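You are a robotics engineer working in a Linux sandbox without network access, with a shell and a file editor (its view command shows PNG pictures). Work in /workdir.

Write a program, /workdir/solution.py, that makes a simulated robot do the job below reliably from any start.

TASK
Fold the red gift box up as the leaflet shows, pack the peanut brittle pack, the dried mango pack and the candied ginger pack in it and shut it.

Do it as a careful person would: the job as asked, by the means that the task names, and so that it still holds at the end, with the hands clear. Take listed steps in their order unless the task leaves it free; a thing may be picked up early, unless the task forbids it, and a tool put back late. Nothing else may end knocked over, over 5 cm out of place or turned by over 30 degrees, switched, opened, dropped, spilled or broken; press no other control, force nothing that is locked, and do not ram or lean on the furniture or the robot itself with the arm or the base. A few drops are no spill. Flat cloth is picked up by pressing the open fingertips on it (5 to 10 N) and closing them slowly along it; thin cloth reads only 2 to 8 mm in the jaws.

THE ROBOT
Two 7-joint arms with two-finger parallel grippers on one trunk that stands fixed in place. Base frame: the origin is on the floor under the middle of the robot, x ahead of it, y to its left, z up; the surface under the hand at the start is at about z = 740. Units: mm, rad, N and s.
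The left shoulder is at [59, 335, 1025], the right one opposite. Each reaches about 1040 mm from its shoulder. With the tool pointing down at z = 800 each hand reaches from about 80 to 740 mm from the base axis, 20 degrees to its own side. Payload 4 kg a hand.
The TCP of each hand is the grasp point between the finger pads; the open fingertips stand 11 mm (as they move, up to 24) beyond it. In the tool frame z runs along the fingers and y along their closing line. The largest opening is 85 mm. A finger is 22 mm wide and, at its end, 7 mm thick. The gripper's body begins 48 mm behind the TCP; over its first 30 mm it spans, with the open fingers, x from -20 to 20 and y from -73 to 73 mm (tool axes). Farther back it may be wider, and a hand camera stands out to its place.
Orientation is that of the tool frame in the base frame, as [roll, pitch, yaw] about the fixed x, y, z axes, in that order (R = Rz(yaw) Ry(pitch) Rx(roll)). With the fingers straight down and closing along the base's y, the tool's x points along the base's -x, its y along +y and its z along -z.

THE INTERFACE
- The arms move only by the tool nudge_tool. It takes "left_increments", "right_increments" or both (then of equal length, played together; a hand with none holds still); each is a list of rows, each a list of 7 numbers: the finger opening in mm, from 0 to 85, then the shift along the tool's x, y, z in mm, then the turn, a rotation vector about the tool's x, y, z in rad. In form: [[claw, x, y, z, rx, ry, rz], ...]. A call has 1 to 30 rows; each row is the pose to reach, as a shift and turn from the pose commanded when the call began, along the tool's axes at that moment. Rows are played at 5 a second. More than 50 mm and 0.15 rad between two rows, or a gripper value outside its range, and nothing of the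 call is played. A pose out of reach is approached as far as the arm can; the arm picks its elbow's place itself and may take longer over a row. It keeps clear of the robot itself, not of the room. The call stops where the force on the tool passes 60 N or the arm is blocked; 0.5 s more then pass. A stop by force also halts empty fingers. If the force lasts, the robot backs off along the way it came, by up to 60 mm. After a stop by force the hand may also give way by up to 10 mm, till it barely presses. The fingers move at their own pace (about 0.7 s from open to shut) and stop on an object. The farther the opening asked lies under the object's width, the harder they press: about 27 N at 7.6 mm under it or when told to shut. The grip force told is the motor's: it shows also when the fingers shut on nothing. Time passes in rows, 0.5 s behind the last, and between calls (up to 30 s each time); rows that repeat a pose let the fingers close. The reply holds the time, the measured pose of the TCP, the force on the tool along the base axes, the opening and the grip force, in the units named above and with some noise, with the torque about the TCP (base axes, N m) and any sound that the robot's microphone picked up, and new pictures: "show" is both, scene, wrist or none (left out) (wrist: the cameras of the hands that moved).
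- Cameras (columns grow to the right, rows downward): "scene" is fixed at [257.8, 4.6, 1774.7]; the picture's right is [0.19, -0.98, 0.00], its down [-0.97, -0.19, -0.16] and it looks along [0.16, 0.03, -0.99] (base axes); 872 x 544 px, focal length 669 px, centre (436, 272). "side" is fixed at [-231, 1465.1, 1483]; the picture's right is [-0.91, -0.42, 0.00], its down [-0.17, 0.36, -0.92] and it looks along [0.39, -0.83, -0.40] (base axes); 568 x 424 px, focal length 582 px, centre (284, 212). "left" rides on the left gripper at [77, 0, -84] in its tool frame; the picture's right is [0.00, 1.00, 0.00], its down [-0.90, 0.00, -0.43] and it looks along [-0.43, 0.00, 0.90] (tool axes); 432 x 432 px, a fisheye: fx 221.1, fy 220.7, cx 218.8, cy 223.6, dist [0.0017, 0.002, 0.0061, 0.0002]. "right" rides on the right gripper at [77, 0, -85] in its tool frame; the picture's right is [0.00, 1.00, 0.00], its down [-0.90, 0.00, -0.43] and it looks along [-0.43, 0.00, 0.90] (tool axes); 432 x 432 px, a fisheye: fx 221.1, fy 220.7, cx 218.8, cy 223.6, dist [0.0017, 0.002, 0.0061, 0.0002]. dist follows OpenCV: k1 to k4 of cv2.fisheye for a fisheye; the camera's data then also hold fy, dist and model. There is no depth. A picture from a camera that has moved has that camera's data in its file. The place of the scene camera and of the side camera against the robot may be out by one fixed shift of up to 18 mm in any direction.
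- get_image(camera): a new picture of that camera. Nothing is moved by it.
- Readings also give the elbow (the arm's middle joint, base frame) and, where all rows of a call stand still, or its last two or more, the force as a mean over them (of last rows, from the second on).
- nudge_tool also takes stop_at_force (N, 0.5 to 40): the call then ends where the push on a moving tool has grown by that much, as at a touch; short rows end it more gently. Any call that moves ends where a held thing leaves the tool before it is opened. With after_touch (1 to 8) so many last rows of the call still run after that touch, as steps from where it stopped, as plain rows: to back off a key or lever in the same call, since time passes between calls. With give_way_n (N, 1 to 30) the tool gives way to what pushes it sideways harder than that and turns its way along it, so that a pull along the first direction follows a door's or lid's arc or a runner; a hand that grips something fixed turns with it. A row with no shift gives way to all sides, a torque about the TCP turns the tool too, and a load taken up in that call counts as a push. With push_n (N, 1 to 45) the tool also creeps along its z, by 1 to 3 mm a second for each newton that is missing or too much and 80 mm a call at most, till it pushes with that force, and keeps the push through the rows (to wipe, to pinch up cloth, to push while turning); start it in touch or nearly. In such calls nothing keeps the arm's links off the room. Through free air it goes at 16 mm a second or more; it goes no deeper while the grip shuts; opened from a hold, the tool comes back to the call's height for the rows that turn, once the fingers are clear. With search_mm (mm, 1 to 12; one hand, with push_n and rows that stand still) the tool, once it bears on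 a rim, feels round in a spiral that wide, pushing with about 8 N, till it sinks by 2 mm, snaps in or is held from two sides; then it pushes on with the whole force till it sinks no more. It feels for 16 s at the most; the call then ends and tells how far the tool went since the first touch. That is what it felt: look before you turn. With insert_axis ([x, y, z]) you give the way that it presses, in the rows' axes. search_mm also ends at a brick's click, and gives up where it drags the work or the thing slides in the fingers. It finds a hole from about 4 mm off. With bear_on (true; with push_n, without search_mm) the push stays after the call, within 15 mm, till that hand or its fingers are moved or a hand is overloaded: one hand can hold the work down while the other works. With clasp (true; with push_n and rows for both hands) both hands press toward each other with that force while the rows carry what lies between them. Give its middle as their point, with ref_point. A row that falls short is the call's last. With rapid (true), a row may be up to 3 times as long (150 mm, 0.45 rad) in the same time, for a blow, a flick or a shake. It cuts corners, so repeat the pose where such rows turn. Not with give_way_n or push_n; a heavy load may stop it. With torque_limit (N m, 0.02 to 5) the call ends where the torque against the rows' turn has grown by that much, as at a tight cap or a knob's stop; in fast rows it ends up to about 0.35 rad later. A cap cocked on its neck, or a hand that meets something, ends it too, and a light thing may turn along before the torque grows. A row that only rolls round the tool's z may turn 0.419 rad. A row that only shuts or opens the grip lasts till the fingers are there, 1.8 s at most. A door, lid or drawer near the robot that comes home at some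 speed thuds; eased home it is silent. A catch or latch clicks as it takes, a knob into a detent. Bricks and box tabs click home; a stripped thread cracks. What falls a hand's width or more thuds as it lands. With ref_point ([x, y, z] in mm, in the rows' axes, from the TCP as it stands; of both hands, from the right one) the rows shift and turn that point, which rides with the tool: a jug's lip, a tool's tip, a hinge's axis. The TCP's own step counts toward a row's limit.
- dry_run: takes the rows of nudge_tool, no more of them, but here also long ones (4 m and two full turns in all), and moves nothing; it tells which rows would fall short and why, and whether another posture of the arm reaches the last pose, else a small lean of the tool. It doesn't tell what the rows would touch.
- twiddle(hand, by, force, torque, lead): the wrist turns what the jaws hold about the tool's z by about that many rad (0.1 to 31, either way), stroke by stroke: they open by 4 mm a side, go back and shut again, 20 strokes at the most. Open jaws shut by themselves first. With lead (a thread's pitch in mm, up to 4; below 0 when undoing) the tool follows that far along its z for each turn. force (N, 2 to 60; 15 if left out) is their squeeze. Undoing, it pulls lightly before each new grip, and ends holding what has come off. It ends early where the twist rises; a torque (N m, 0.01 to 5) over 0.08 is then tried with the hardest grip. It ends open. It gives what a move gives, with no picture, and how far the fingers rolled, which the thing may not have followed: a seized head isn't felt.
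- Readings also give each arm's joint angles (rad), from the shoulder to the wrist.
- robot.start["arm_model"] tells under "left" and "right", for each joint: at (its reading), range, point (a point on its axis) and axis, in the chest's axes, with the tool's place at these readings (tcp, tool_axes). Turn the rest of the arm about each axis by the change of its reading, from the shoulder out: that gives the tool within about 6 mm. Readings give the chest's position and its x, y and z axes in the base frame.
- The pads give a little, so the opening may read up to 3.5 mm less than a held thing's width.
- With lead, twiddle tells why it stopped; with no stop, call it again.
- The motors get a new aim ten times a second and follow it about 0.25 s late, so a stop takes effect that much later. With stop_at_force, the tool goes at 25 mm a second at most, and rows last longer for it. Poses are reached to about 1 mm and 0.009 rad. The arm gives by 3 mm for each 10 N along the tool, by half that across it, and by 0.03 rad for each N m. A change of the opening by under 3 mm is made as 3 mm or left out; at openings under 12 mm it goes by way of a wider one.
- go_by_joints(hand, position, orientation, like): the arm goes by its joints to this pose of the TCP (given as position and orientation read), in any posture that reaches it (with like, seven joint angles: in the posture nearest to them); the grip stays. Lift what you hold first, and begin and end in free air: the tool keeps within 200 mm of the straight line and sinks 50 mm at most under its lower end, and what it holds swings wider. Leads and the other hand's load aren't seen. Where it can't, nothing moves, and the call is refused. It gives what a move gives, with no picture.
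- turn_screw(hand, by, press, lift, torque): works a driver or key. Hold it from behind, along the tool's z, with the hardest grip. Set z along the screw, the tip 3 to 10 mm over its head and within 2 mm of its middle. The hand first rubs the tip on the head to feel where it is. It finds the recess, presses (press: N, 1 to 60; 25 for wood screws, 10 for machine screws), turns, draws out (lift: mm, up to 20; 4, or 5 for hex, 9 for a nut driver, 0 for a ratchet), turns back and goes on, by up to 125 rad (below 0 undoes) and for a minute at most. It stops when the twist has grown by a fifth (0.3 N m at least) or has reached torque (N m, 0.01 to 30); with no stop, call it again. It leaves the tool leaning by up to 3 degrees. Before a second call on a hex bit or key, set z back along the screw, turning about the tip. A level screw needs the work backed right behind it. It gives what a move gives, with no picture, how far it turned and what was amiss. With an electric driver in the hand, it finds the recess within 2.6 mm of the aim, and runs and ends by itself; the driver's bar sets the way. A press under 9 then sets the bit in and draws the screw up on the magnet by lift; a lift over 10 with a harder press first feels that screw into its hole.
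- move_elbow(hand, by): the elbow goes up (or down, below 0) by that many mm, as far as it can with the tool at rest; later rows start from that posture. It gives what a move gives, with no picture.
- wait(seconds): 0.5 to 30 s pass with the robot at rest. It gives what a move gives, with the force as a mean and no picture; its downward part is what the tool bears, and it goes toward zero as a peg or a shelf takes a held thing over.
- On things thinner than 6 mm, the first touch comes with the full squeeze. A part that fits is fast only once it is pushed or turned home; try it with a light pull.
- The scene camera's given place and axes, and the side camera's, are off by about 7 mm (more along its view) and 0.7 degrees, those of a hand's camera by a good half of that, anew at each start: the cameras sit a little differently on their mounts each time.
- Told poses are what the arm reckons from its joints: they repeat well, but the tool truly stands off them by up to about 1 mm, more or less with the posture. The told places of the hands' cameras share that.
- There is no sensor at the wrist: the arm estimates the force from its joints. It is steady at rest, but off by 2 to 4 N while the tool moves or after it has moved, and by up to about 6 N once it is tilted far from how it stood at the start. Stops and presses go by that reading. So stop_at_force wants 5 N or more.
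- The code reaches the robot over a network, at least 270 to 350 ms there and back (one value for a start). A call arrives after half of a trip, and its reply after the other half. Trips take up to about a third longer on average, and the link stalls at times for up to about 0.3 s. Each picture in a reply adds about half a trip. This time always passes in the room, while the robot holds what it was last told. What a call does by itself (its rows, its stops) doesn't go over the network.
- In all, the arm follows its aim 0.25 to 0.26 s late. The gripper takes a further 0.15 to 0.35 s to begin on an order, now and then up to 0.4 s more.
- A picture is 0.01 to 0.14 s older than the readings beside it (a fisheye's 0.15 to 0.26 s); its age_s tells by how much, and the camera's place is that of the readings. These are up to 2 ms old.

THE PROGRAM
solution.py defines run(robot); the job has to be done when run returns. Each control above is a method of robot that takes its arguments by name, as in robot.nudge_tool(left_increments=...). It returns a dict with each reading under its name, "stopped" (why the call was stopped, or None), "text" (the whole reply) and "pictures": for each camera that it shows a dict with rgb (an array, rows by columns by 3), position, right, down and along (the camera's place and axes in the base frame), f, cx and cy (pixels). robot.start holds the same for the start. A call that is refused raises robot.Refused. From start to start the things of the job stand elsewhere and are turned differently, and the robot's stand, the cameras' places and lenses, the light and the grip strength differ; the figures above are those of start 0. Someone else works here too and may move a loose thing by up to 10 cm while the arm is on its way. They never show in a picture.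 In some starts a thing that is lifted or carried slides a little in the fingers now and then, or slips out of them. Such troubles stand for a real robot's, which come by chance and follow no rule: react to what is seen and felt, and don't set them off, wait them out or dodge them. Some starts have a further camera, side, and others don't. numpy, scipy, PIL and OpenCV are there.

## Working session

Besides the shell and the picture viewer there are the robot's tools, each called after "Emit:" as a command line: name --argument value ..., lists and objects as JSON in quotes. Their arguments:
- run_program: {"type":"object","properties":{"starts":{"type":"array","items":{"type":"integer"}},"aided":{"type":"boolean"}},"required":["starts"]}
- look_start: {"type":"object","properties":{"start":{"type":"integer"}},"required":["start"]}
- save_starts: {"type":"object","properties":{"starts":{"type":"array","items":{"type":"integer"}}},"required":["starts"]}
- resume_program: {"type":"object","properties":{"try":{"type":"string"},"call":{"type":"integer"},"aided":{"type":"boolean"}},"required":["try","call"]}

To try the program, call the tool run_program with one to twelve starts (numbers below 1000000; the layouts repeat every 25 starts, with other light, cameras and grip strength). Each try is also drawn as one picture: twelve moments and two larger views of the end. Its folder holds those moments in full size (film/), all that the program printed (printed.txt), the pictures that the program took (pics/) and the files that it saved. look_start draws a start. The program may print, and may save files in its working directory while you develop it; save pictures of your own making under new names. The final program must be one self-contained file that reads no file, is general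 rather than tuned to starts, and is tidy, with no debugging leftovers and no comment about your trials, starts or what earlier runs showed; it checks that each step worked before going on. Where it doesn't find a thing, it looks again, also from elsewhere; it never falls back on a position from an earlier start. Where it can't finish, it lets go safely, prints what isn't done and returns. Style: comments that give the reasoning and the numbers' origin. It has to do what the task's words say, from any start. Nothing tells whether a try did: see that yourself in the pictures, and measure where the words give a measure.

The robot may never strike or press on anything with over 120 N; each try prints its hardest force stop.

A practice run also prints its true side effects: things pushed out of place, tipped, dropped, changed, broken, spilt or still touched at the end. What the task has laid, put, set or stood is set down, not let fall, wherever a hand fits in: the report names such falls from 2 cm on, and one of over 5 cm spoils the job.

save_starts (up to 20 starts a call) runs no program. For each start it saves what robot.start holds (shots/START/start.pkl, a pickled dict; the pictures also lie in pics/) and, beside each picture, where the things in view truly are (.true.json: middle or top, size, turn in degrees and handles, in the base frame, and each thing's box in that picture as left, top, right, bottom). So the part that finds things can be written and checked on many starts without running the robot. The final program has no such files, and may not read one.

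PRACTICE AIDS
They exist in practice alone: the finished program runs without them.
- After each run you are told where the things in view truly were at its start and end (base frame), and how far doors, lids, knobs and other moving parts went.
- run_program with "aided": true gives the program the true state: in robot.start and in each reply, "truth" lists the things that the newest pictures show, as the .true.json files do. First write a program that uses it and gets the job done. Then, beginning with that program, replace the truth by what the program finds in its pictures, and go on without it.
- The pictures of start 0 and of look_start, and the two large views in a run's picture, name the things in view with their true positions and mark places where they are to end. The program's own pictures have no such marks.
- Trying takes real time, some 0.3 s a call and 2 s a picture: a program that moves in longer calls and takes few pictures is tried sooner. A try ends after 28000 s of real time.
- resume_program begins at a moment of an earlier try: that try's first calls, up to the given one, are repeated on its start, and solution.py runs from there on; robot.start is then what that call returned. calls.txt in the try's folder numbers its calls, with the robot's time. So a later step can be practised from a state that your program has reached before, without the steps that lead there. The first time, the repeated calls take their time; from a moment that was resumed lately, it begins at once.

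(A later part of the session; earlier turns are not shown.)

```bash
cd /workdir && sed -n 800,1180p solution.py
```

```text
                spare_reach(self.front, middles + self.WRISTS[0] @ axes.T),
                spare_reach(self.back, middles + self.WRISTS[1] @ axes.T),
                spare_reach('right', middles + [(60, -110, 315)]),          # setting the packs down
                spare_reach('left', middles + axes @ (0, -325, 440)),       # tipping the flap over
                # The room's wall begins 10 beyond the table's left end; the wrist is 100 thick, and 16 are to spare.
                self.table.left_end - 56 - (middles + np.concatenate(self.WRISTS) @ axes.T)[..., 1]]
        room += [np.max(self.reach_for_side(sx, middles, axes), axis=0) for sx in ENDS]
        return np.concatenate(room, axis=1).min(1)

    def reach_for_side(self, sx, middles, axes):
        """Either hand can fold a side: the spare reach of the front hand and of the back hand."""
        return [spare_reach(hand, middles + axes @ (sx * 176, y, 330)) for hand, y in ((self.front, 25), (self.back, -25))]

    def make_room(self, tolerance=10):
        """Slides the card to the nearest place where it can be worked on, if it is not in one."""
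        shifts = grid(np.arange(-200, 201, 4), np.arange(-250, 251, 10), 0).reshape(-1, 3)[:, :2]
        for _ in range(3):
            options = []
            for yaw in self.table.yaw + np.arange(-15, 16, 3):
                slack = self.slack(self.box.pose[:2] + shifts, yaw)
                merit = np.minimum(slack, 14) - 0.02 * (np.hypot(*shifts.T) + 4 * abs(yaw - self.box.pose[2]))
                options.append((merit.max(), slack[merit.argmax()], *shifts[merit.argmax()], yaw - self.box.pose[2]))
            _, best, *change = max(options)
            if self.slack(self.box.pose[None, :2], self.box.pose[2])[0] >= min(best, 6) - tolerance:
                return
            self.slide(np.array(change))

    def slide(self, change):
        """Drags the card with two fingers: on the lid, and on the base or, once that may hold packs, on top
        of the front wall. Both have to press alike, about 16 N, or the weaker one slips as the card turns."""
        arms, locked = self.arms, self.box.angles['front wall'] > 80
        spots = {self.front: (RIM_Y, WALL + 2 * SKIN) if locked else (20, 2 * SKIN), self.back: (-205, 2 * SKIN)}

        def fingers(*heights):
            return {hand: [self.at((0, y, top + z)) for z in heights] for hand, (y, top) in spots.items()}

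        self.stand_back()
        arms.go(fingers(110, 70))
        self.check_unmoved()
        arms.go(fingers(7, 7))
        free = {hand: arms.force(hand)[2] for hand in HANDS}
        arms.go(fingers(-8, -8), step=5)              # 25 mm/s, so that the fingers touch down softly
        depths = {hand: np.clip(8 * 16 / max(arms.force(hand)[2] - free[hand], 1), 6, 16) for hand in HANDS}
        # The arms give by some 5 mm, or 3 degrees, before the card follows.
        start, ways = self.box.pose, {hand: [] for hand in HANDS}
        change = change + np.r_[5 * change[:2] / max(np.hypot(*change[:2]), 10), np.clip(change[2] / 2, -3, 3)]
        for part in np.linspace(0, 1, 11):
            self.box.pose = start + change * part
            for hand in HANDS:
                ways[hand] += fingers(-depths[hand])[hand]
        arms.go(ways, step=25)
        self.box.angles.update({'back wall': 0, 'lid': 0})
        self.review()

    def press(self, hand, pose, force, push=(0, 0)):
        """Presses down with about this force. pose(depth) is aimed that far under the surface; with its posture
        the arm is 1 to 4.5 N/mm stiff, so the depth is felt for. From about 30 on, the arm counts as blocked.
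        push: the force that the work will put on the card."""
        arms, depth = self.arms, min(force / 2.4, 8)
        arms.move(hand, [pose(-7)])
        free = arms.force(hand)
        for _ in range(3):
            arms.move(hand, [pose(depth)] * 2, step=10)
            felt = arms.force(hand) - free
            if felt[2] > force - 4 or depth >= 28:
                break
            depth = min(depth + (force - felt[2]) / max(felt[2] / max(self.lag(hand)[2], 1), 1.2), 28)
        # Pressing down bends the arm sideways too. Take that force off and lean against half the push.
        shift = (felt[:2] - self.box.axes[:2, :2] @ push / 2) / STIFFNESS
        try:
            arms.move(hand, [arms.aim[hand] + np.r_[shift, 0, 0, 0, 0, 0]] * 2)
        except Upset:                                 # at full stretch it is blocked sooner
            arms.move(hand, [pose(depth * 0.75)] * 2, step=10)

    def holder(self, hand, spot, z):
        """The pose of a finger that pins spot down. It leans by 28 degrees, out of the other hand's way,
        which puts the corner of its tip 3 under the middle."""
        return self.at((*spot, z + 3), 0, (0, 28 if hand == self.front else -28))

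    def pin(self, hand, spot, height, force, push=(0, 0)):
        back = np.array([0, 1 if hand == self.front else -1]) / 4       # the leaning arm gives inward as well
        self.press(hand, lambda depth: self.holder(hand, spot + back * max(depth, 0), height - depth), force, push)

    def hold(self, hand, spot, other_way, push):
        """Pins the card down at spot while the other hand goes its way to the work. With a friction of a third
        on each face, 35 N hold it against the 13 to 19 N of a fold. Off the line of that push, it would turn."""
        outside = np.add(spot, (0, 20 if hand == self.front else -20))
        self.arms.go({hand: [self.holder(hand, outside, 120), self.holder(hand, spot, 73)], HANDS[hand == 'left']: other_way})
        self.check_unmoved()
        self.pin(hand, spot, 2 * SKIN, 35, push)
        if spot[1] < PANELS['lid'][1][1]:             # under the finger the lid lies flat
            self.box.angles.update({'back wall': 0, 'lid': 0})
        self.look()

    def step(self, name, act, done, *outcomes, height=190):
        """Acts and looks until done holds, five times at most. Both are told the number of attempts so far."""
        for attempt in range(6):
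            try:
                if attempt:
                    self.review(*outcomes, height=height)
                if done(attempt):
                    return
                if attempt < 5:
                    act(attempt)
            except Upset as upset:
                print(f'{name}: {upset}')
                if 'left forearm leant' in self.arms.reply['text']:
                    self.table.left_end -= 30         # the wall is nearer than was thought
        raise Failed(name)


class Folding(Workplace):
    """The folds. A crease keeps about 0.6 of the angle that it was bent to beyond 12 degrees, and
    0.66 if it is held there for some seconds, so every fold is bent well past its angle."""

    def lift_edge(self, hand, pad, length, attempt, to=55):
        """Breaks a crease. The card lies too flat to get under, so a pad is pressed against its cut edge
        and takes it up by friction. pad(u, z): the pose that has the pad u out from the crease."""
        arms, out = self.arms, (pad(1, 0) - pad(0, 0))[:3] @ self.box.axes
        arms.move(hand, [pad(length + 8, 6), *[pad(length + 8, -0.5)] * 2, pad(length + 5, -1.5)], step=12)
        free, u = arms.force(hand), length - 10
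        for _ in range(3):
            arms.move(hand, [pad(u, -2)] * 2, step=12)
            # The force that is read and the one that the arm's give tells are each some 3 N off.
            push = ((arms.force(hand) - free) @ self.box.axes + STIFFNESS * self.lag(hand)) @ out / 2
            missing = 13 + 1.5 * attempt - push
            if missing < 1:
                break
            u -= min(missing / STIFFNESS + 0.5, 5)
        radius = length - self.lag(hand) @ out
        crease = u - radius                           # where the crease is by feel
        arms.move(hand, [pad(crease + radius * cos(a), radius * sin(a) - 2) for a in np.linspace(0, to, 12)[1:]])
        lifted = self.lag(hand) @ (out * cos(to) + UP * sin(to)) > 2.5      # the edge still bears on the pad
        arms.move(hand, [pad(crease + (length + 4) * cos(to * 0.7), length * sin(to * 0.75)),
                         pad(crease + length + 8, length * sin(to * 0.5)), pad(crease + length + 8, 4)], step=14)
        if not lifted:
            raise Upset('the edge slid off the pad')

    def pad(self, hinge, out, heading):
        """Poses for lift_edge. The hand leans outward so that its other jaw stays off the card."""
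        return lambda u, z: self.at((*(hinge + out * u), z + 1), heading, out * 8, 36, out)

    def fold_panel(self, name, hand, hinge, heading, spot, length, top, attempt, dwell=5):
        """Bends a flat panel up and over to the angle top while the other hand holds the card at spot."""
        arms, hinge, out = self.arms, np.array(hinge, float), np.array(PANELS[name][2], float)
        pad = self.pad(hinge, out, heading)
        self.hold(HANDS[hand == 'left'], spot, [pad(length + 8, 130), pad(length + 8, 105)], -9 * out)
        arms.move(hand, [pad(length + 8, 15)])
        if self.box.angles[name] < 15:
            self.lift_edge(hand, pad, length, attempt)

        def finger(u, z):                             # the back of the shut fingers, facing the crease
            return self.at((*(hinge + out * u), z), heading, (0, 0), 0, -out, TIP)

        def face(angle):
            return finger(*(along(angle) * (length - 9) + SKIN * along(angle - 90) + [0, SKIN]))

        def edge(angle, down=0):
            return finger(*(along(angle) * length + SKIN * along(angle - 90) + [down / 5 - 5, SKIN - down]))

        if name.endswith('side'):
            # From 127 degrees on, the ears meet the flat walls and have to be bent back: that takes
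            # 15 N, for which the fingertips move out to the edge.
            over = [face(100), face(110), face(120), (face(130) + edge(130)) / 2, edge(138), edge(149)]
            last = [edge(top), edge(top, 8), edge(top, 8)]
        else:
            over = [face(angle) for angle in np.linspace(100, top, 7)]
            last = over[-1:]
        under = [finger(length + 10, 32)] * 4 + [finger(length + 8, 3), finger(length - 2, 3)]
        up = [finger(*(along(a) * (length - 9 + max(3.5 - a / 10, 0)))) for a in (15, 25, 35, 45, 55, 65, 77, 90)]
        arms.move(hand, under + up + over + last, step=14)
        arms.wait(dwell)
        # A crease has a band of friction. If it snaps back it sticks at the band's low end, so it is pushed
        # over a little once more, and let go slowly till it is 12 under where it will rest.
        back = [face(angle) for angle in (90, 104, 118, *np.linspace(108, 0.6 * (top - 12) - 12, 12))]
        arms.move(hand, over[::-1] + back + [back[-1] + np.r_[self.box.axes @ (*out * 5, 45), 0, 0, 0, 0]], step=14)

    def fold_sides(self):
        for sx, end in ENDS.items():
            name = end + ' side'

            def act(attempt):
                self.make_room(4 if sx == 1 else 10)
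                front, back = self.reach_for_side(sx, self.box.to_room((0, 0, 0)), self.box.axes)
                hand, sy = (self.front, 1) if front > back else (self.back, -1)
                self.fold_panel(name, hand, (sx * BASE_X, sy * 25), sy * 90, (-sx * 20, -sy * 30), WALL, 160, attempt)

            # Bending the side so far leaves its ears splayed outward.
            ears = {f'{end} {wall} ear': -40 for wall in ('front', 'back')}
            self.step('folding the ' + name, act, lambda _: self.box.angles[name] > 72,
                      {name: 83, **ears}, {name: 30})

    def behind_ear(self, sx, sy, angle, z=12):
        """A finger 44 out from an ear's crease, and off the card by what the 22 x 18 fingertips measure that way."""
        off = SKIN + 9 * abs(cos(angle)) + 11 * abs(sin(angle))
        x, y = [92.5, 70.8] + 44 * along(angle + 90) + off * along(angle)
        return self.at((sx * x, sy * y, z), 90 * sy, (-6 * sx, 12 * sy))

    def fold_ears(self):
        """A finger sweeps each ear round its upright crease, to 150 degrees and slowly back."""
        for sy, wall, hand, holder, spot in ((-1, 'back', self.back, self.front, (20, 30)),
                                             (1, 'front', self.front, self.back, (0, -48))):
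            names = {sx: f'{ENDS[sx]} {wall} ear' for sx in (sy, -sy)}

            def finger(sx, *place):
                return self.behind_ear(sx, sy, *place)

            def act(_):
                self.make_room()
                todo = [sx for sx in names if self.box.angles[names[sx]] < 50]
                self.hold(holder, spot, [finger(todo[0], -62, 120), finger(todo[0], -62, 90)], (0, -4 * sy))
                for sx in todo:
                    self.arms.move(hand, [finger(sx, -62, 90), finger(sx, -62)])
                    self.arms.move(hand, [finger(sx, a) for a in (*np.linspace(-62, 150, 16), 150)], step=25)
                    self.arms.wait(1)
                    self.arms.move(hand, [finger(sx, a) for a in np.linspace(150, 35, 8)] + [finger(sx, 35, 87)], step=30)

            self.step(f'folding the {wall} ears in', act, lambda _: all(self.box.angles[n] >= 50 for n in names.values()),
                      {**dict.fromkeys(names.values(), 82), 'far side': 88, 'near side': 88},
                      *[{name: 82} for name in names.values()])

    def raise_front_wall(self, attempt):
        """Pushed, the strip would only bend at its weakest crease. So its edge is lifted, pinched and pulled
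        up taut, which breaks the front wall's crease and leaves the strip standing at about 40 degrees."""
        arms, hand = self.arms, self.front
        pad = self.pad(np.array([0, 125.5]), np.array([0, 1]), 0)       # the edge swings about the wall top, 50 from it
        self.make_room()
        self.hold(self.back, (0, -48), [pad(58, 120), pad(58, 90)], (0, -8))
        if self.box.angles['wall top'] + self.box.angles['inner wall'] < 13:
            arms.move(hand, [pad(58, 20)])
            self.lift_edge(hand, pad, 50, attempt, to=65)

        def jaws(wall, curl, opening=0, radius=28, back=(0, 0)):
            return self.at((0, *(on_inner_wall(wall, curl, radius) + back)), 0, (0, 90 - wall - curl), opening)

        arms.move(hand, [jaws(0, 40, 36, back=(30, 35))])
        arms.move(hand, [jaws(0, 40, 36, back=(28, 0)), jaws(0, 40, 36), *[jaws(0, 40)] * 5], step=12)
        if arms.reply[hand + '_opening'] < 1.5:
            raise Upset('the inner wall is not in the fingers')
        arms.move(hand, [jaws(wall, 40 - wall / 4, radius=30) for wall in np.linspace(0, 80, 14)])
        arms.wait(3)
        arms.move(hand, [jaws(wall, 20) for wall in np.linspace(76, 40, 7)]
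                  + [jaws(40, 20, opening) for opening in (10, 10, 30, 30)] + [jaws(40, 20, 30, 75)], step=20)

    def roll_inner_wall(self):
        """Brings the front wall upright and the inner wall down, till both stand between the jaws.
        These work 35 off the middle, which leaves room for the other hand on the wall top."""
        angles = self.box.angles

        def inner_jaw(wall, curl):
            lean, point = np.clip(180 - wall - curl, 0, 55), on_inner_wall(wall, curl, 38, SKIN)
            if wall + curl < 125:                     # still pushing with the jaw's back
                point += 7 * along(-lean)
            return self.at((35, *point), 0, (0, lean), 50 if wall + curl <= 180 else 77 - point[0], (0, -1))

        def outer_jaw(y, z, lean, opening):
            return self.at((35, y, z), 0, (0, lean), opening, (0, 1))

        if angles['wall top'] + angles['inner wall'] < 70:
            # The inner jaw pushes the strip up, then draws the inner wall over and down.
            way = [inner_jaw(40, 22) + np.r_[self.box.axes @ back, 0, 0, 0, 0] for back in ((0, 16, 25), (0, 12, -5))]
            way += [inner_jaw(45 + 10 * k, 25 + 3 * k) for k in range(5)]
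            way += [inner_jaw(89, curl) for curl in (44, 52, 60, 70, 80, 90, 100, 110, 120, 120, 128, 128, 136, 136, 144, 144)]
        elif angles['front wall'] < 80:
            # It has been down and has sprung open: the outer jaw pushes the wall up, the inner one swings down.
            way = [outer_jaw(*pose) for pose in ((135, 70, 50, 55), (122, 22, 50, 55), (77, 27, 50, 55), (77, 27, 30, 52),
                                                 (77, 26, 21, 48), (77, 25, 12, 44), (77, 24, 6, 38), (77, 23, 0, 33))]
        else:
            way = [outer_jaw(80, 80, 0, 40), outer_jaw(80, 23, 0, 40)]
        way += [outer_jaw(FACE_Y, 20, 0, opening) for opening in (27, 22, 17, 13) for _ in range(3)]
        self.arms.move(self.front, way[:1])
        self.arms.move(self.front, way[1:], step=14)

    def click_tabs(self):
        """Pinched shut, the inner wall stands over its slots but too high. The other hand presses on the
        wall top with some 35 N, and as the pinch eases the wall slips down and its two tabs click home."""
        arms = self.arms

        def pinch(*openings, z=20):
            arms.move(self.front, [self.at((35, RIM_Y, z), opening=opening) for opening in openings for _ in range(4)])

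        def presser(y, z):
            return self.at((-62, y, z), -90, (-8, -30))

        pinch(0)
        arms.lift_off(TABLE + 80, [self.back])
        arms.move(self.back, [presser(-10, 100), presser(71, 80)])
        for attempt in range(3):
            if arms.clicks >= 2:
                break
            if attempt:                               # the tabs may stand on the base: draw them up, then in
                arms.move(self.back, [presser(71, 64)], step=10)
                pinch(0)
                pinch(0, z=23)
                pinch(0)
            self.press(self.back, lambda depth: presser(71, 57 - depth), 40)
            pinch(0, 0, z=14)                         # going down, the pinch's friction helps instead of holding back
            pinch(12, 12, 15, z=14)
        arms.move(self.back, [presser(71, 64), presser(66, 85), presser(-30, 120)])
        # Wide open, or a wall that is not locked would wedge itself between the jaws and be carried along.
        arms.move(self.front, [self.at((35, y, z), 0, (0, 0), opening, (0, 1)) for y, z, opening in
                               ((80, 20, 24), (84, 20, 40), (90, 22, 65), (100, 24, 85), (104, 50, 85), (108, 90, 85))], step=8)

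    def fold_front_wall(self):
        self.arms.raise_elbow('left')                 # leaning the hand will swing it out toward the room's wall
        self.step('raising the front wall', self.raise_front_wall, lambda _: self.box.angles['front wall'] > 25,
                  {'front wall': 40, 'wall top': 8, 'inner wall': 15}, {'front wall': 1, 'wall top': 5, 'inner wall': 18})
        self.arms.clicks = 0

        def act(_):
            self.make_room()
            self.hold(self.back, (0, -48), [self.at((35, 180, 140), 0, (0, 30), 50)], (0, -8))
            self.roll_inner_wall()
            self.click_tabs()

        def locked(attempts):
            """It stands by itself and has clicked; a wall that stands without a sound is pressed home a second time."""
            angles = self.box.angles
            stands = angles['front wall'] > 80 and angles['wall top'] + angles['inner wall'] > 140
            return stands and (self.arms.clicks >= 2 or attempts >= 2)

        square = {'front wall': 90, 'wall top': 83, 'inner wall': 97,
                  **{f'{end} {part}': 90 for end in ENDS.values() for part in ('side', 'front ear')}}
        self.step('locking the front wall', act, locked, square, {'front wall': 50, 'wall top': 50, 'inner wall': 55})
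        self.box.angles.update(square)


class Packing(Folding):
    """Sets the packs side by side into the open box, with the right hand."""
    CARRY = 61                    # a carried pack's underside: just over the walls, so that it cannot fall far
    ROW = -7                      # the packs' y: 10 from the back ears and 11 from where the flap swings in
    DEPTH = 14                    # how far down a pack's sides the fingertips go
    SQUEEZE = 3                   # so much under its width holds a pack well and does not crush it
    ROUNDS = 16                   # three picks and a last look; the rest is for slips
    GAPE = 14                     # so much over its width the jaws open
    # The top edges of the open tray: its sides, its front wall and its back ears.
    RIMS = np.concatenate([grid(xs, ys, WALL + SKIN).reshape(-1, 3) for xs, ys in (
        ([-BASE_X, BASE_X], np.arange(-70, 71, 7)), (np.arange(-91, 92, 7), [RIM_Y - 3.5, RIM_Y + 3.5]),
        (np.r_[-91:-36:6, 37:92:6], [-71]))])
    load = None                   # the pack that the right hand has closed on
    missed = ()                   # the packs at which a pick has failed
    ears_tucked = True

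    def hover(self, hand, spot, side=55):
        """The camera, 77 ahead of the fingers, goes over spot and a little aside. That can be close to the
        shoulder, so the elbow is kept up."""
        self.arms.move(hand, [np.array([spot[0] - 77, spot[1] + side, 930, 0, 0, 0, 60])] * 2)
        self.arms.untangle(hand, 0.7)

    def views_over(self, hand, spot):
        """Two views from 110 mm apart, which tell how high a pack lies."""
        views = []
        for side in (55, -55):
            self.hover(hand, spot, side)
            views.append(self.arms.view(hand))
        return views

    def left_away(self):
        away = np.array([self.box.pose[0] - 20, self.box.pose[1] + 290, 930, 0, 0, 0, 60])
        if np.abs(self.arms.aim['left'] - away).max() > 5:
            self.arms.move('left', [away])

    def lies_well(self, pack, packs):
        """Whether a pack lies flat and square in the box, clear of the flap and the back wall. One that touches
        its neighbour can seem 15 too high; but with both others seen beside it, it cannot be lying on one."""
        x, y, z = self.box.from_room(pack.top)
        beside = sum(abs(self.box.from_room(other.top)[0] - x) > Pack.WIDTH - 6 for other in packs)
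        askew = abs(wrap(pack.yaw - self.box.pose[2] - 90, 180))
        return z < pack.HEIGHT + (20 if beside == 2 else 12) and askew < 10 and abs(x) < 70 and abs(y - self.ROW) < 12

    def near_box(self, points, reach=150):
        """In the box, on its walls or leaning on them."""
        return np.abs(self.box.from_room(points)[..., :2]).max(-1) < reach

    def doubts(self, pack):
        """A half-hidden pack can deceive. So a poor match counts against a find, as does each failed pick right there."""
        return (pack.score < 0.6) + sum(type(other) is type(pack) and np.linalg.norm(other.top - pack.top) < 8
                                        for other in self.missed)

    def take_stock(self):
        """Returns the packs that are in place, and the others with the views that show them."""
```

```bash
cd /workdir && sed -n 1180,1608p solution.py
```

```text
        """Returns the packs that are in place, and the others with the views that show them."""
        arms, middle, found = self.arms, self.box.to_room((0, 0, 0)), {}
        # If the survey showed no packs, the search begins in the middle of the right hand's part of the table.
        board = middle + [0, -470, 0] if self.board is None else self.board

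        def by_box(points):
            return self.near_box(points) & (self.table.past_edge(points) > 10)

        def by_board(points):                         # it is 220 long, and may have been moved
            return (np.linalg.norm((points - board)[..., :2], axis=-1) < 160) & (self.table.past_edge(points) > 10)

        def on_table(points):
            return (self.table.clearance(points) > 0) & (self.table.past_edge(points) > 10) & ~self.near_box(points, 100)

        def sure():
            return [pack for pack in found if not self.doubts(pack)]

        def add(packs, views):
            found.update(dict.fromkeys(unclashed(packs, views[-1], sure())[:max(3 - len(sure()), 0)], views))

        arms.lift_off(TABLE + 105)
        self.hover('right', board)
        views = self.views_over('left', middle)
        self.look(views=views)
        add(find_packs(views, by_box), views)
        add(find_tumbled([view.blot(sure()) for view in views], by_box), views)
        placed, searched = [pack for pack in found if self.lies_well(pack, found)], []
        # One that lies amiss in the box goes first, as it takes up room that another pack would need.
        if all(pack in placed for pack in sure()):
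            # A pack that has slipped lies somewhere between the board and the box. One on top of others hides them.
            for spot in (board, (board + middle) / 2, board + [-60, -110, 0], board + [100, -30, 0]):
                if len(sure()) == 3 or any(pack.stacked for pack in sure()):
                    break
                self.left_away()
                searched.append(self.views_over('right', spot))
                add(find_packs(searched[-1], lambda points: by_board(points) | on_table(points)), searched[-1])
            else:
                tumbled = [(pack, views) for views in searched for pack in
                           find_tumbled([view.blot(sure()) for view in views], on_table)
                           + find_tumbled(views, by_board, [OnEdgeOnBoard])]
                for pack, views in sorted(tumbled, key=lambda pair: -pair[0].score):
                    add([pack], views)
        loose = sorted((pack for pack in found if pack not in placed), key=lambda pack: (self.doubts(pack), -pack.score))
        return placed, {pack: found[pack] for pack in loose[:max(3 - len(placed), 0)]}

    def make_place(self, placed, pack):
        """The x for the next pack. The wings come down at 80 to 88 from the middle, so the packs should lie
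        within 55 of it. The jaws need 18 beside a pack as they open; so the box is filled from one side,
        and the gap that the jaws have left is closed by a push."""
        placed = [self.box.from_room(other.top)[0] for other in placed]
        if len(placed) == 2 and np.ptp(placed) > 106:
            return np.mean(placed)
        side = 1 if sum(placed) >= 0 else -1
        if placed:
            last, wanted = min(side * x for x in placed), (46, 9)[len(placed) - 1]
            if last < wanted - 5:
                def finger(x, z):                     # at the height of a pack's top its back is 14 from its middle
                    return self.at((side * (x - 14), self.ROW, z), 90 * self.box.mirror, (side * 6, 0))

                behind = max(last - Pack.WIDTH / 2 - 6, -60)
                self.arms.move('left', [finger(behind, 110), finger(behind, 34), finger(behind, 34)])
                self.arms.move('left', [finger(behind, 10)], stop_at_force=10)
                end = finger(wanted - Pack.WIDTH / 2, 10)
                self.arms.move('left', [end, end, finger(wanted - 30, 12), finger(wanted - 30, 110)], step=12)
        # A pack on its edge stays near the others, so that it would still clear the wing if it fell over.
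        return side * (46, -14, -30 if isinstance(pack, OnEdge) else -53)[len(placed)]

    def grip_pose(self, top, heading, lean, opening, roll=0):
        """The pose that holds a pack by its long sides. The hand leans along the pack; roll tips the pack
        itself about its length, toward the box frame's x."""
        axes = turn(self.box.axes[:, 0] @ [[0, 1, 0], [-1, 0, 0], [0, 0, 0]], roll)
        return tip_pose(top - axes @ [0, 0, self.DEPTH], heading, along(heading) * lean + self.box.axes[:2, 0] * roll, opening)

    def choose_grip(self, pack, x):
        """Headings at the pack and in the box, and the lean, with which the arm reaches both."""
        def merit(grip):
            start, end, lean = grip
            wrists = [top + 320 * np.r_[along(heading) * sin(lean), cos(lean)] + [0, 0, rise]     # 320 behind the pack's top
                      for top, heading in ((pack.top, start), (self.box.to_room((x, 0, 23)), end)) for rise in (0, 60)]
            return min(spare_reach('right', np.array(wrists)).min(), 35) - abs(lean) / 3 - abs(end - start) / 90

        def headings(yaw):                            # the right wrist rolls from -140 to 210
            return [h for h in wrap(yaw, 180) + np.array([-180, 0, 180]) if -125 < h < 150]

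        return max(((start, end, lean) for start in headings(pack.yaw) for end in headings(self.box.pose[2] + 90)
                    for lean in (0, 12, -12, 22, -22)), key=merit)

    def way_out(self, pack, others):
        """A pack that has slipped may lie too close to another, or to a wall, for a jaw to go down beside it.
        Returns the shortest shift that gives the jaws room, or None if they have it or there is no such shift."""
        things = np.concatenate([self.box.to_room(self.RIMS)] + [other.top_face() for other in others])
        things = things[things[:, 2] > pack.top[2] - self.DEPTH - 2]
        shifts = np.array(sorted(grid(*[np.arange(-48, 49, 4)] * 2, 0).reshape(-1, 3), key=np.linalg.norm))
        x, y, _ = np.abs((things - pack.top - shifts[:, None]) @ turn(UP, pack.yaw)).transpose(2, 0, 1)
        # A finger is 22 x 7 at its tip, and grows by 1 for each 2 of height.
        flare = (things[:, 2] - pack.top[2] + self.DEPTH) / 2
        room = np.maximum(x - 11, y - (pack.WIDTH + self.GAPE) / 2 - 7) - flare
        if (room[0] > 0).all():
            return None
        free = ((room > 5) & ((x > pack.LENGTH / 2 - 3) | (y > pack.WIDTH / 2 - 3))).all(1)
        return shifts[free.argmax()] if free.any() else None

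    def drag(self, pack, shift, heading, lean):
        """One finger on a pack's top takes it along with 5 N or more; the push follows it if it tips off something."""
        arms, on_top = self.arms, tip_pose(pack.top, heading, along(heading) * lean)
        arms.move('right', [raised(on_top, 50)] * 4 + [raised(on_top, 20)] * 2)
        with suppress(Upset):                         # the touch ends the move
            arms.move('right', [raised(on_top, -15)], stop_at_force=8)
        touch = arms.aim['right']
        arms.move('right', [touch] * 4 + [touch + np.r_[shift, 0, 0, 0, 0]] * 2, step=4, push_n=8)
        arms.move('right', [raised(arms.aim['right'], 70)] * 2, step=25)
        arms.settle()

    def holds_pack(self):
        return abs(self.arms.reply['right_opening'] - self.load.WIDTH) < self.SQUEEZE - 0.5

    def last_look(self, pack, views, others, heading, lean):
        """The pack as it is seen with a further view from right above."""
        above = self.grip_pose(pack.top + [0, 0, 70], heading, lean, pack.WIDTH + self.GAPE)
        self.arms.move('right', [raised(above, 60), above, above])
        seen = pack.refitted([*views, self.arms.view('right').blot(others)])
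        if seen.score < min(pack.score - 0.1, 0.6) or np.linalg.norm((seen.top - pack.top)[:2]) > 18:
            raise Upset('the pack is not where it was seen')
        return seen

    def pick(self, pack, heading, lean):
        arms, wide = self.arms, pack.WIDTH + self.GAPE
        arms.move('right', [self.grip_pose(pack.top + [0, 0, 25], heading, lean, wide)] * 2, step=25)
        down = self.grip_pose(pack.top, heading, lean, wide)
        with suppress(Upset):                         # next to the board, a jaw meets that 2 before the end
            arms.move('right', [down], stop_at_force=10)
        if np.linalg.norm(arms.aim['right'][:3] - down[:3]) > 6:
            raise Upset('a jaw has come down on something')
        self.load = pack
        arms.move('right', [np.r_[arms.aim['right'][:6], pack.WIDTH - self.SQUEEZE]] * 5)
        if not self.holds_pack():
            raise Upset('the pack is not in the fingers')

    def carry(self, pack, start, x, end, lean):
        """Straight to the box and down into it."""
        arms, height, yaw, grip = self.arms, self.CARRY + pack.HEIGHT, self.box.pose[2], pack.WIDTH - self.SQUEEZE
        # Next to a side the hand leans inward, or its knuckle would meet the wall.
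        roll = -np.sign(x) * np.clip(abs(x) - 41, 0, 12)
        # A pack that lay aslant hangs so in the fingers; one that leant on a wall may reach 40 lower.
        height += 40 if self.near_box(pack.top) else abs(pack.axes[2, 0]) * pack.LENGTH / 2
        first = np.r_[pack.top[:2], max(TABLE + height, pack.top[2] + 25)]
        last = self.box.to_room((x, self.ROW, height + abs(roll) / 3))
        way = [self.grip_pose(first + (last - first) * part, start + (end - start) * part, lean, grip, roll * part ** 2)
               for part in np.linspace(0, 1, 9)]
        arms.move('right', way[:1], step=15, carrying=True)
        arms.move('right', way[1:] + way[-1:], step=40, carrying=True)
        if not self.holds_pack():
            raise Upset('the pack has slipped out')
        # The pack may have slid in the fingers on the way, and the box may have been moved.
        views = [arms.view(hand) for hand in HANDS]
        seen = type(pack)(last, end, [roll * np.sign(self.box.axes[:2, 0] @ along(end - 90)), 0]).fitted(views[1:])
        slid = np.clip((seen.top - last)[:2] @ along(end), -25, 25) * (seen.score > 0.55)
        self.look(views=views)
        end += self.box.pose[2] - yaw

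        def over(z):
            return self.grip_pose(self.box.to_room((x, self.ROW, z)) - np.r_[slid * along(end), 0], end, lean, grip, roll)

        arms.move('right', [over(last[2] - TABLE)], carrying=True)
        try:
            arms.move('right', [over(2 * SKIN + pack.HEIGHT + 21 * sin(abs(roll)) + 1)], carrying=True, stop_at_force=8)
        except Upset as upset:                        # it has touched down early, or slipped
            print(f'setting a pack down: {upset}')
        pose = arms.aim['right']
        let_go, self.load = np.r_[pose[:6], pack.WIDTH + 5], None
        out = let_go - np.r_[attitude(pose[3], pose[4:6])[:, 2] * 65, 0, 0, 0, 0]
        arms.move('right', [let_go] * 5 + [out], step=15)

    def next_pack(self, loose):
        """A pack that lies on top of another goes first. One on its edge goes last, so that a flat one lies in the
        middle, where the box is pinned later. Else they are taken as the task names them: the peanut brittle
        lies farthest from the ginger, which has the palest wrapper."""
        palest = max(loose, key=lambda pack: pack.paleness)
        return max(loose, key=lambda pack: (-self.doubts(pack), pack.stacked, not isinstance(pack, OnEdge),
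                                            np.linalg.norm(pack.top - palest.top)))

    def pin_middle_pack(self):
        self.arms.move(self.front, [self.holder(self.front, (0, -15), 70)])
        self.pin(self.front, (0, -15), 2 * SKIN + Pack.HEIGHT, 12)      # lightly, as it is food

    def tuck_ears(self, _):
        """A falling pack can bend a back ear outward, and 17 degrees of that jam the rising back wall.
        Red over red, it does not show in the outline; so both ears are pushed square."""
        arms = self.arms
        self.make_room()
        self.stand_back()
        arms.go({self.front: [self.holder(self.front, (0, 5), 120)], self.back: [self.behind_ear(1, -1, 20, 120)]})
        self.check_unmoved()
        self.pin_middle_pack()
        for sx in ENDS:
            arms.move(self.back, [self.behind_ear(sx, -1, 20, 90), self.behind_ear(sx, -1, 20)])
            arms.move(self.back, [self.behind_ear(sx, -1, angle) for angle in (45, 70, 92, 92, 92, 60)]
                      + [self.behind_ear(sx, -1, 60, 90)], step=15)
        self.ears_tucked = True

    def pack(self):
        self.fill_box()
        self.step('pushing the ears square', self.tuck_ears, lambda _: self.ears_tucked)

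    def fill_box(self):
        for rounds in range(self.ROUNDS):
            try:
                self.make_room(25)
                placed, loose = self.take_stock()
                if len(placed) >= 3:
                    self.ears_tucked = rounds <= 3    # more rounds mean that a pack may have fallen
                    return
                if not loose:
                    raise Upset('no pack was found')
                pack = self.next_pack(loose)
                others = [other for other in [*placed, *loose] if not other.clashes(pack, loose[pack][-1])]
                x = self.make_place(placed, pack)
                self.left_away()
                start, end, lean = self.choose_grip(pack, x)
                self.missed += (pack,)                # till it is in the fingers
                pack = self.last_look(pack, loose[pack], others, start, lean)
                start += wrap(pack.yaw - start, 180)
                shift = self.way_out(pack, others)
                if shift is None:
                    self.pick(pack, start, lean)
                    self.missed = self.missed[:-1]
                    self.carry(pack, start, x, end, lean)
                else:
                    self.drag(pack, shift, start, lean)
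            except Upset as upset:
                print(f'packing: {upset}')
                self.put_down()
        raise Failed('packing')

    def put_down(self):
        """After an upset: whatever the right hand holds is lowered till it touches, and let go."""
        if self.load:
            arms = self.arms
            pose = np.r_[arms.measured('right')[:6], arms.aim['right'][6]]
            if self.holds_pack():
                with suppress(Upset):                 # the touch ends the move
                    arms.move('right', [raised(pose, TABLE + self.load.HEIGHT + 6 - pose[2])], carrying=True, stop_at_force=8)
            wide, self.load = self.load.WIDTH + 10, None
            arms.move('right', [np.r_[arms.aim['right'][:6], wide]] * 4)


class Job(Packing):
    """The lid, and the whole job."""
    LID_SPOT = (0, -148)          # where the lid is pinned: near its crease, away from the hand at the flap

    def lid_rise(self):
        """The angle at which the lid's end stands, as seen from the back wall's crease."""
        return self.box.angles['back wall'] + LID / (WALL + LID) * self.box.angles['lid']

    def on_flap(self, rise, lean, opening=0, up=14, pull=0):
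        """The pose for holding the flap, with the fingertips up from its crease."""
        return self.at((0, *(on_lid(rise, 0, LID + pull) + up * along(90 - lean))), 0, (0, lean), opening)

    def grip_lean(self):
        """The hand leans outward with a flap that lies low, so that its outer jaw gets under the edge."""
        return np.clip(self.lid_rise() + self.box.angles['flap'] - 60, -30, -10)

    def way_to_flap(self, *heights):
        """Poses with the open jaws over the flap's edge. At the lowest they are 4 off the table."""
        rise = self.lid_rise()
        y, z = on_lid(rise, 0, LID) + 28 * along(180 - rise - self.box.angles['flap'])
        return [self.at((0, y, max(z, 18) + height), 0, (0, self.grip_lean()), 44) for height in heights]

    def pinch_flap(self, hand):
        rise, lean = self.lid_rise(), self.grip_lean()
        self.arms.move(hand, self.way_to_flap(25))
        self.arms.move(hand, self.way_to_flap(0) + [self.on_flap(rise, lean, 34, 19)] + [self.on_flap(rise, lean)] * 6, step=12)
        if self.arms.reply[hand + '_opening'] < 1.5:
            raise Upset('the flap is not in the fingers')

    def let_go_flap(self, hand, lean):
        self.arms.move(hand, [self.on_flap(16, lean, opening) for opening in (0, 8, 8, 15, 15, 30, 30, 60, 60)]
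                       + [self.on_flap(16, lean, 60, 80)], step=25)

    def lift_flap(self, attempt):
        """Bends the flap just enough to serve as a handle."""
        pad = self.pad(np.array(PANELS['flap'][1]), np.array([0, -1]), 0)
        self.make_room()
        self.hold(self.front, self.LID_SPOT, [pad(FLAP + 8, 130), pad(FLAP + 8, 105)], (0, 9))
        self.arms.move(self.back, [pad(FLAP + 8, 15)])
        self.lift_edge(self.back, pad, FLAP, attempt, to=65)

    def pull_lid_up(self, _):
        """Pushed from behind, the lid would bend at its own crease first and its wings would meet the
        ears. Pulled up taut by its flap, it bends the back wall's crease instead."""
        arms, hand = self.arms, self.back
        self.make_room(20)
        arms.go({self.front: [self.holder(self.front, (0, 60), 170)], hand: self.way_to_flap(105)})
        arms.raise_elbow(self.front)                  # clear of both the other wrist and the room's wall
        # The lid is pinned while the jaws close, or it would ride up in them and the pull would not be true.
        self.hold(self.front, self.LID_SPOT, self.way_to_flap(105, 85), (0, 4))
        self.pinch_flap(hand)
        arms.lift_off(TABLE + 95, [self.front])
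        self.pin_middle_pack()
        # An arc 3 wider than the card is long makes a pull of about 5 N.
        way = [self.on_flap(rise, np.interp(rise, [0, 30], [self.grip_lean(), -5]), pull=3)
               for rise in np.linspace(self.lid_rise(), 88, 15)]
        arms.move(hand, way, step=25)
        arms.wait(5)
        arms.move(hand, [self.on_flap(rise, np.interp(rise, [20, 84], [-15, -5])) for rise in np.linspace(84, 20, 11)], step=25)
        self.let_go_flap(hand, -15)

    def fold_back_wall(self):
        """Under the open lid's weight the wall sinks back to about 25, which leaves room for a finger under the lid."""
        self.step('lifting the flap', self.lift_flap, lambda _: self.lid_rise() + self.box.angles['flap'] > 17, {'flap': 25})
        self.step('folding the back wall', self.pull_lid_up, lambda _: self.box.angles['back wall'] > 11,
                  {'back wall': 24, 'lid': 0, 'flap': 30}, {'back wall': 4, 'lid': 22, 'flap': 22},
                  {'back wall': 2, 'lid': 0, 'flap': 30}, {'back wall': 2, 'lid': 0, 'flap': 70})

    def fold_wings(self):
        """The wings are left just past square, to pass inside the sides."""
        for sx, end in ENDS.items():
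            name = end + ' wing'

            def act(attempt):
                self.make_room()
                top, dwell = (175, 5) if attempt and self.box.angles[name] > 74 else (170, 2)     # nearly there: a bit more
                self.fold_panel(name, self.back, (sx * 87, -192), -90, (-sx * 50, -190), WING, top, attempt, dwell)

            # After three attempts a springy crease will take no more; 8 short of the mark still does.
            self.step('folding the ' + name, act, lambda attempts: self.box.angles[name] > 89 - 8 * (attempts > 2),
                      {name: 96, 'back wall': 6}, {name: 35, 'back wall': 6})

    def tip_flap(self, _):
        """Pinning the lid down would undo the back wall's fold, so the flap is gripped and tipped over to 130.
        The hand has to lean far for that, which only the left one can."""
        arms, ends = self.arms, self.box.to_room([(0, 0, 0), (0, -255, 0)])
        arms.go({'left': self.way_to_flap(105, 60), 'right': [np.array([400, ends[:, 1].min() - 380, 980, 0, 0, 0, 0])]})
        self.check_unmoved()
        self.pinch_flap('left')
        arms.move('left', [self.on_flap(*pose) for pose in np.linspace((self.lid_rise(), self.grip_lean()), (14, 54), 12)])
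        arms.wait(4)
        arms.move('left', [self.on_flap(15, lean) for lean in np.linspace(46, 2, 7)])
        self.let_go_flap('left', 0)

    def fold_flap(self):
        """The flap is left at about 75, short of square: its spring against the inner wall keeps the lid shut."""
        self.fold_back_wall()                         # pinning the lid for the wings has laid it flat again
        self.step('folding the flap', self.tip_flap, lambda _: self.box.angles['flap'] > 57,
                  {'back wall': 18, 'flap': 72}, {'back wall': 20, 'flap': 32})

    def shut_lid(self):
        """The back finger pushes the lid over. The front finger first keeps the box from sliding, then guides
        the flap in behind the inner wall."""
        arms = self.arms

        def pusher(y, z, lean=45):                    # side on, so that its knuckles stay off the table
            return self.at((0, y, z), 90, (0, -lean))

        def lift(wall):                               # the fingers' side, 12 above their tips, under the lid's end
            return pusher(*(on_lid(wall, 0, LID, SKIN) + 12 * along(-55) - 11 * along(35)), 35)

        def push(wall, lid, radius, lean=45):         # the fingers are 22 wide, and the arm gives by about 5
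            return pusher(*on_lid(wall, lid, radius, SKIN + 11 * abs(sin(wall + lid + lean)) - 5 * (lid > 20)), lean)

        def tucker(y, z):                             # (y, z) of the fingertip's corner
            return self.at((0, y - 2.5, z), 0, (0, 45), 0, (0, -1), TIP)

        sprung = self.box.angles['lid'] >= 30
        arms.go({self.back: [pusher(-270, 190, 10), pusher(-200 if sprung else -292, 100, 22)],
                 self.front: [self.at((0, 120, 170), 0, (0, 30)), tucker(105, 80)]})
        self.check_unmoved()
        arms.move(self.front, [tucker(88, 42), tucker(FACE_Y, 42)], step=20)
        if sprung:
            # It has been shut and has sprung open. The lid's crease is soft now, so the back wall itself is pushed.
            way = [pusher(-180, 30), pusher(-140, 16, 50)]
            way += [pusher(*on_lid(wall, 0, -12, SKIN + 11 * abs(sin(wall + 50)) - 3), 50) for wall in (40, 55, 70, 80, 90)]
            way += [pusher(-88, 45), pusher(-88, 75), push(90, 45, 55)]      # round the wall's top corner
        else:
            # Lifted by its end, the lid takes the wall along. Once that is upright, the finger slides down and bends the lid.
            way = [pusher(-290, 12, 28)] + [lift(wall) for wall in (8, 16, 24, 32, 40, 48)] + [push(54, 8, 118, 40)]
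            way += [push(62, 12, 100), push(76, 16, 80), push(87, 22, 65), push(89, 35, 58), push(89, 48, 55)]
        arms.move(self.back, way + [push(90, 58, 55), push(90, 64, 55, 40)], step=18)
        self.box.angles.update({f'{end} back ear': 88 for end in ENDS.values()})
        # Sliding up the flap as it pushes, the finger's friction holds the lid up while the flap bends.
        arms.move(self.front, [tucker(100, 46), tucker(100, 84), tucker(70, 83), tucker(58, 85)], step=10)
        # The fingertip then stays just over the wall top and overhangs it, and the flap slides down past it.
        arms.go({self.back: [push(90, lid, 55, 40) for lid in (66, 68, 70, 72, 75, 78, 80, 82, 82)],
                 self.front: [tucker(*spot) for spot in ((58, 81), (58, 76), (58, 71), (58.5, 66), (59, 62), (60, 62),
                                                         (61, 62), (62, 62), (62, 62))]})
        arms.move(self.front, [tucker(72, 63), tucker(92, 63), tucker(92, 42), tucker(FACE_Y, 42)], step=10)
        # With the flap in, the back finger moves toward the lid's front and presses it 5 degrees past level.
        arms.move(self.back, [push(90, lid, radius, 35) for lid, radius in
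                              ((86, 55), (88, 55), (87, 70), (87, 95), (90, 95), (93, 95), (95, 95), (95, 95))], step=10)
        arms.wait(5)
        arms.go({self.back: [push(90, lid, 95, 35) for lid in (92, 90, 88, 85, 82, 78, 72, 60)],
                 self.front: [tucker(FACE_Y, 42)] * 5 + [tucker(85, 42), tucker(100, 50)]})

    def close_box(self):
        def act(_):
            if self.box.angles['lid'] < 30:
                self.fold_flap()                      # nothing is done unless an attempt has spoilt a fold
            self.shut_lid()

        def shut(_):
            """Both angles add up to 180 in a shut box; 5 less leave the lid's front 12 up."""
            if self.box.angles['back wall'] + self.box.angles['lid'] < 160:
                return False
            self.stand_back(60, 170, 25)              # only from low down does a gap show over the walls
            self.look({'back wall': 89, 'lid': 91}, {'back wall': 87, 'lid': 82})
            return self.box.angles['back wall'] + self.box.angles['lid'] > 175

        self.step('shutting the lid', act, shut, {'back wall': 88, 'lid': 90, 'flap': 90},
                  {'back wall': 84, 'lid': 72, 'flap': 90}, {'back wall': 78, 'lid': 55, 'flap': 65},
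                  {'back wall': 52, 'lid': 50, 'flap': 60}, {'back wall': 18, 'lid': 5, 'flap': 65}, height=280)

    def steps(self):
        """The leaflet's order. The packs go in once the tray is locked, before the lid's part closes over them."""
        return (self.survey, self.fold_sides, self.fold_ears, self.fold_front_wall, self.pack,
                self.fold_back_wall, self.fold_wings, self.fold_flap, self.close_box)


def run(robot):
    job = Job(robot)
    todo = list(job.steps())
    try:
        while todo:
            todo[0]()
            todo.pop(0)
    except (Failed, Upset, robot.Refused) as reason:
        print(f'Stopped at {reason}. Not done:', ', '.join(step.__name__.replace('_', ' ') for step in todo))
    for clear_hands in (job.put_down, lambda: job.arms.lift_off(TABLE + 200)):
        with suppress(Upset, robot.Refused):
            clear_hands()
```

```bash
cd /workdir && cp solution.py dev/final_069.py && cp -r src dev/src_069
```

```text
(no output)
```

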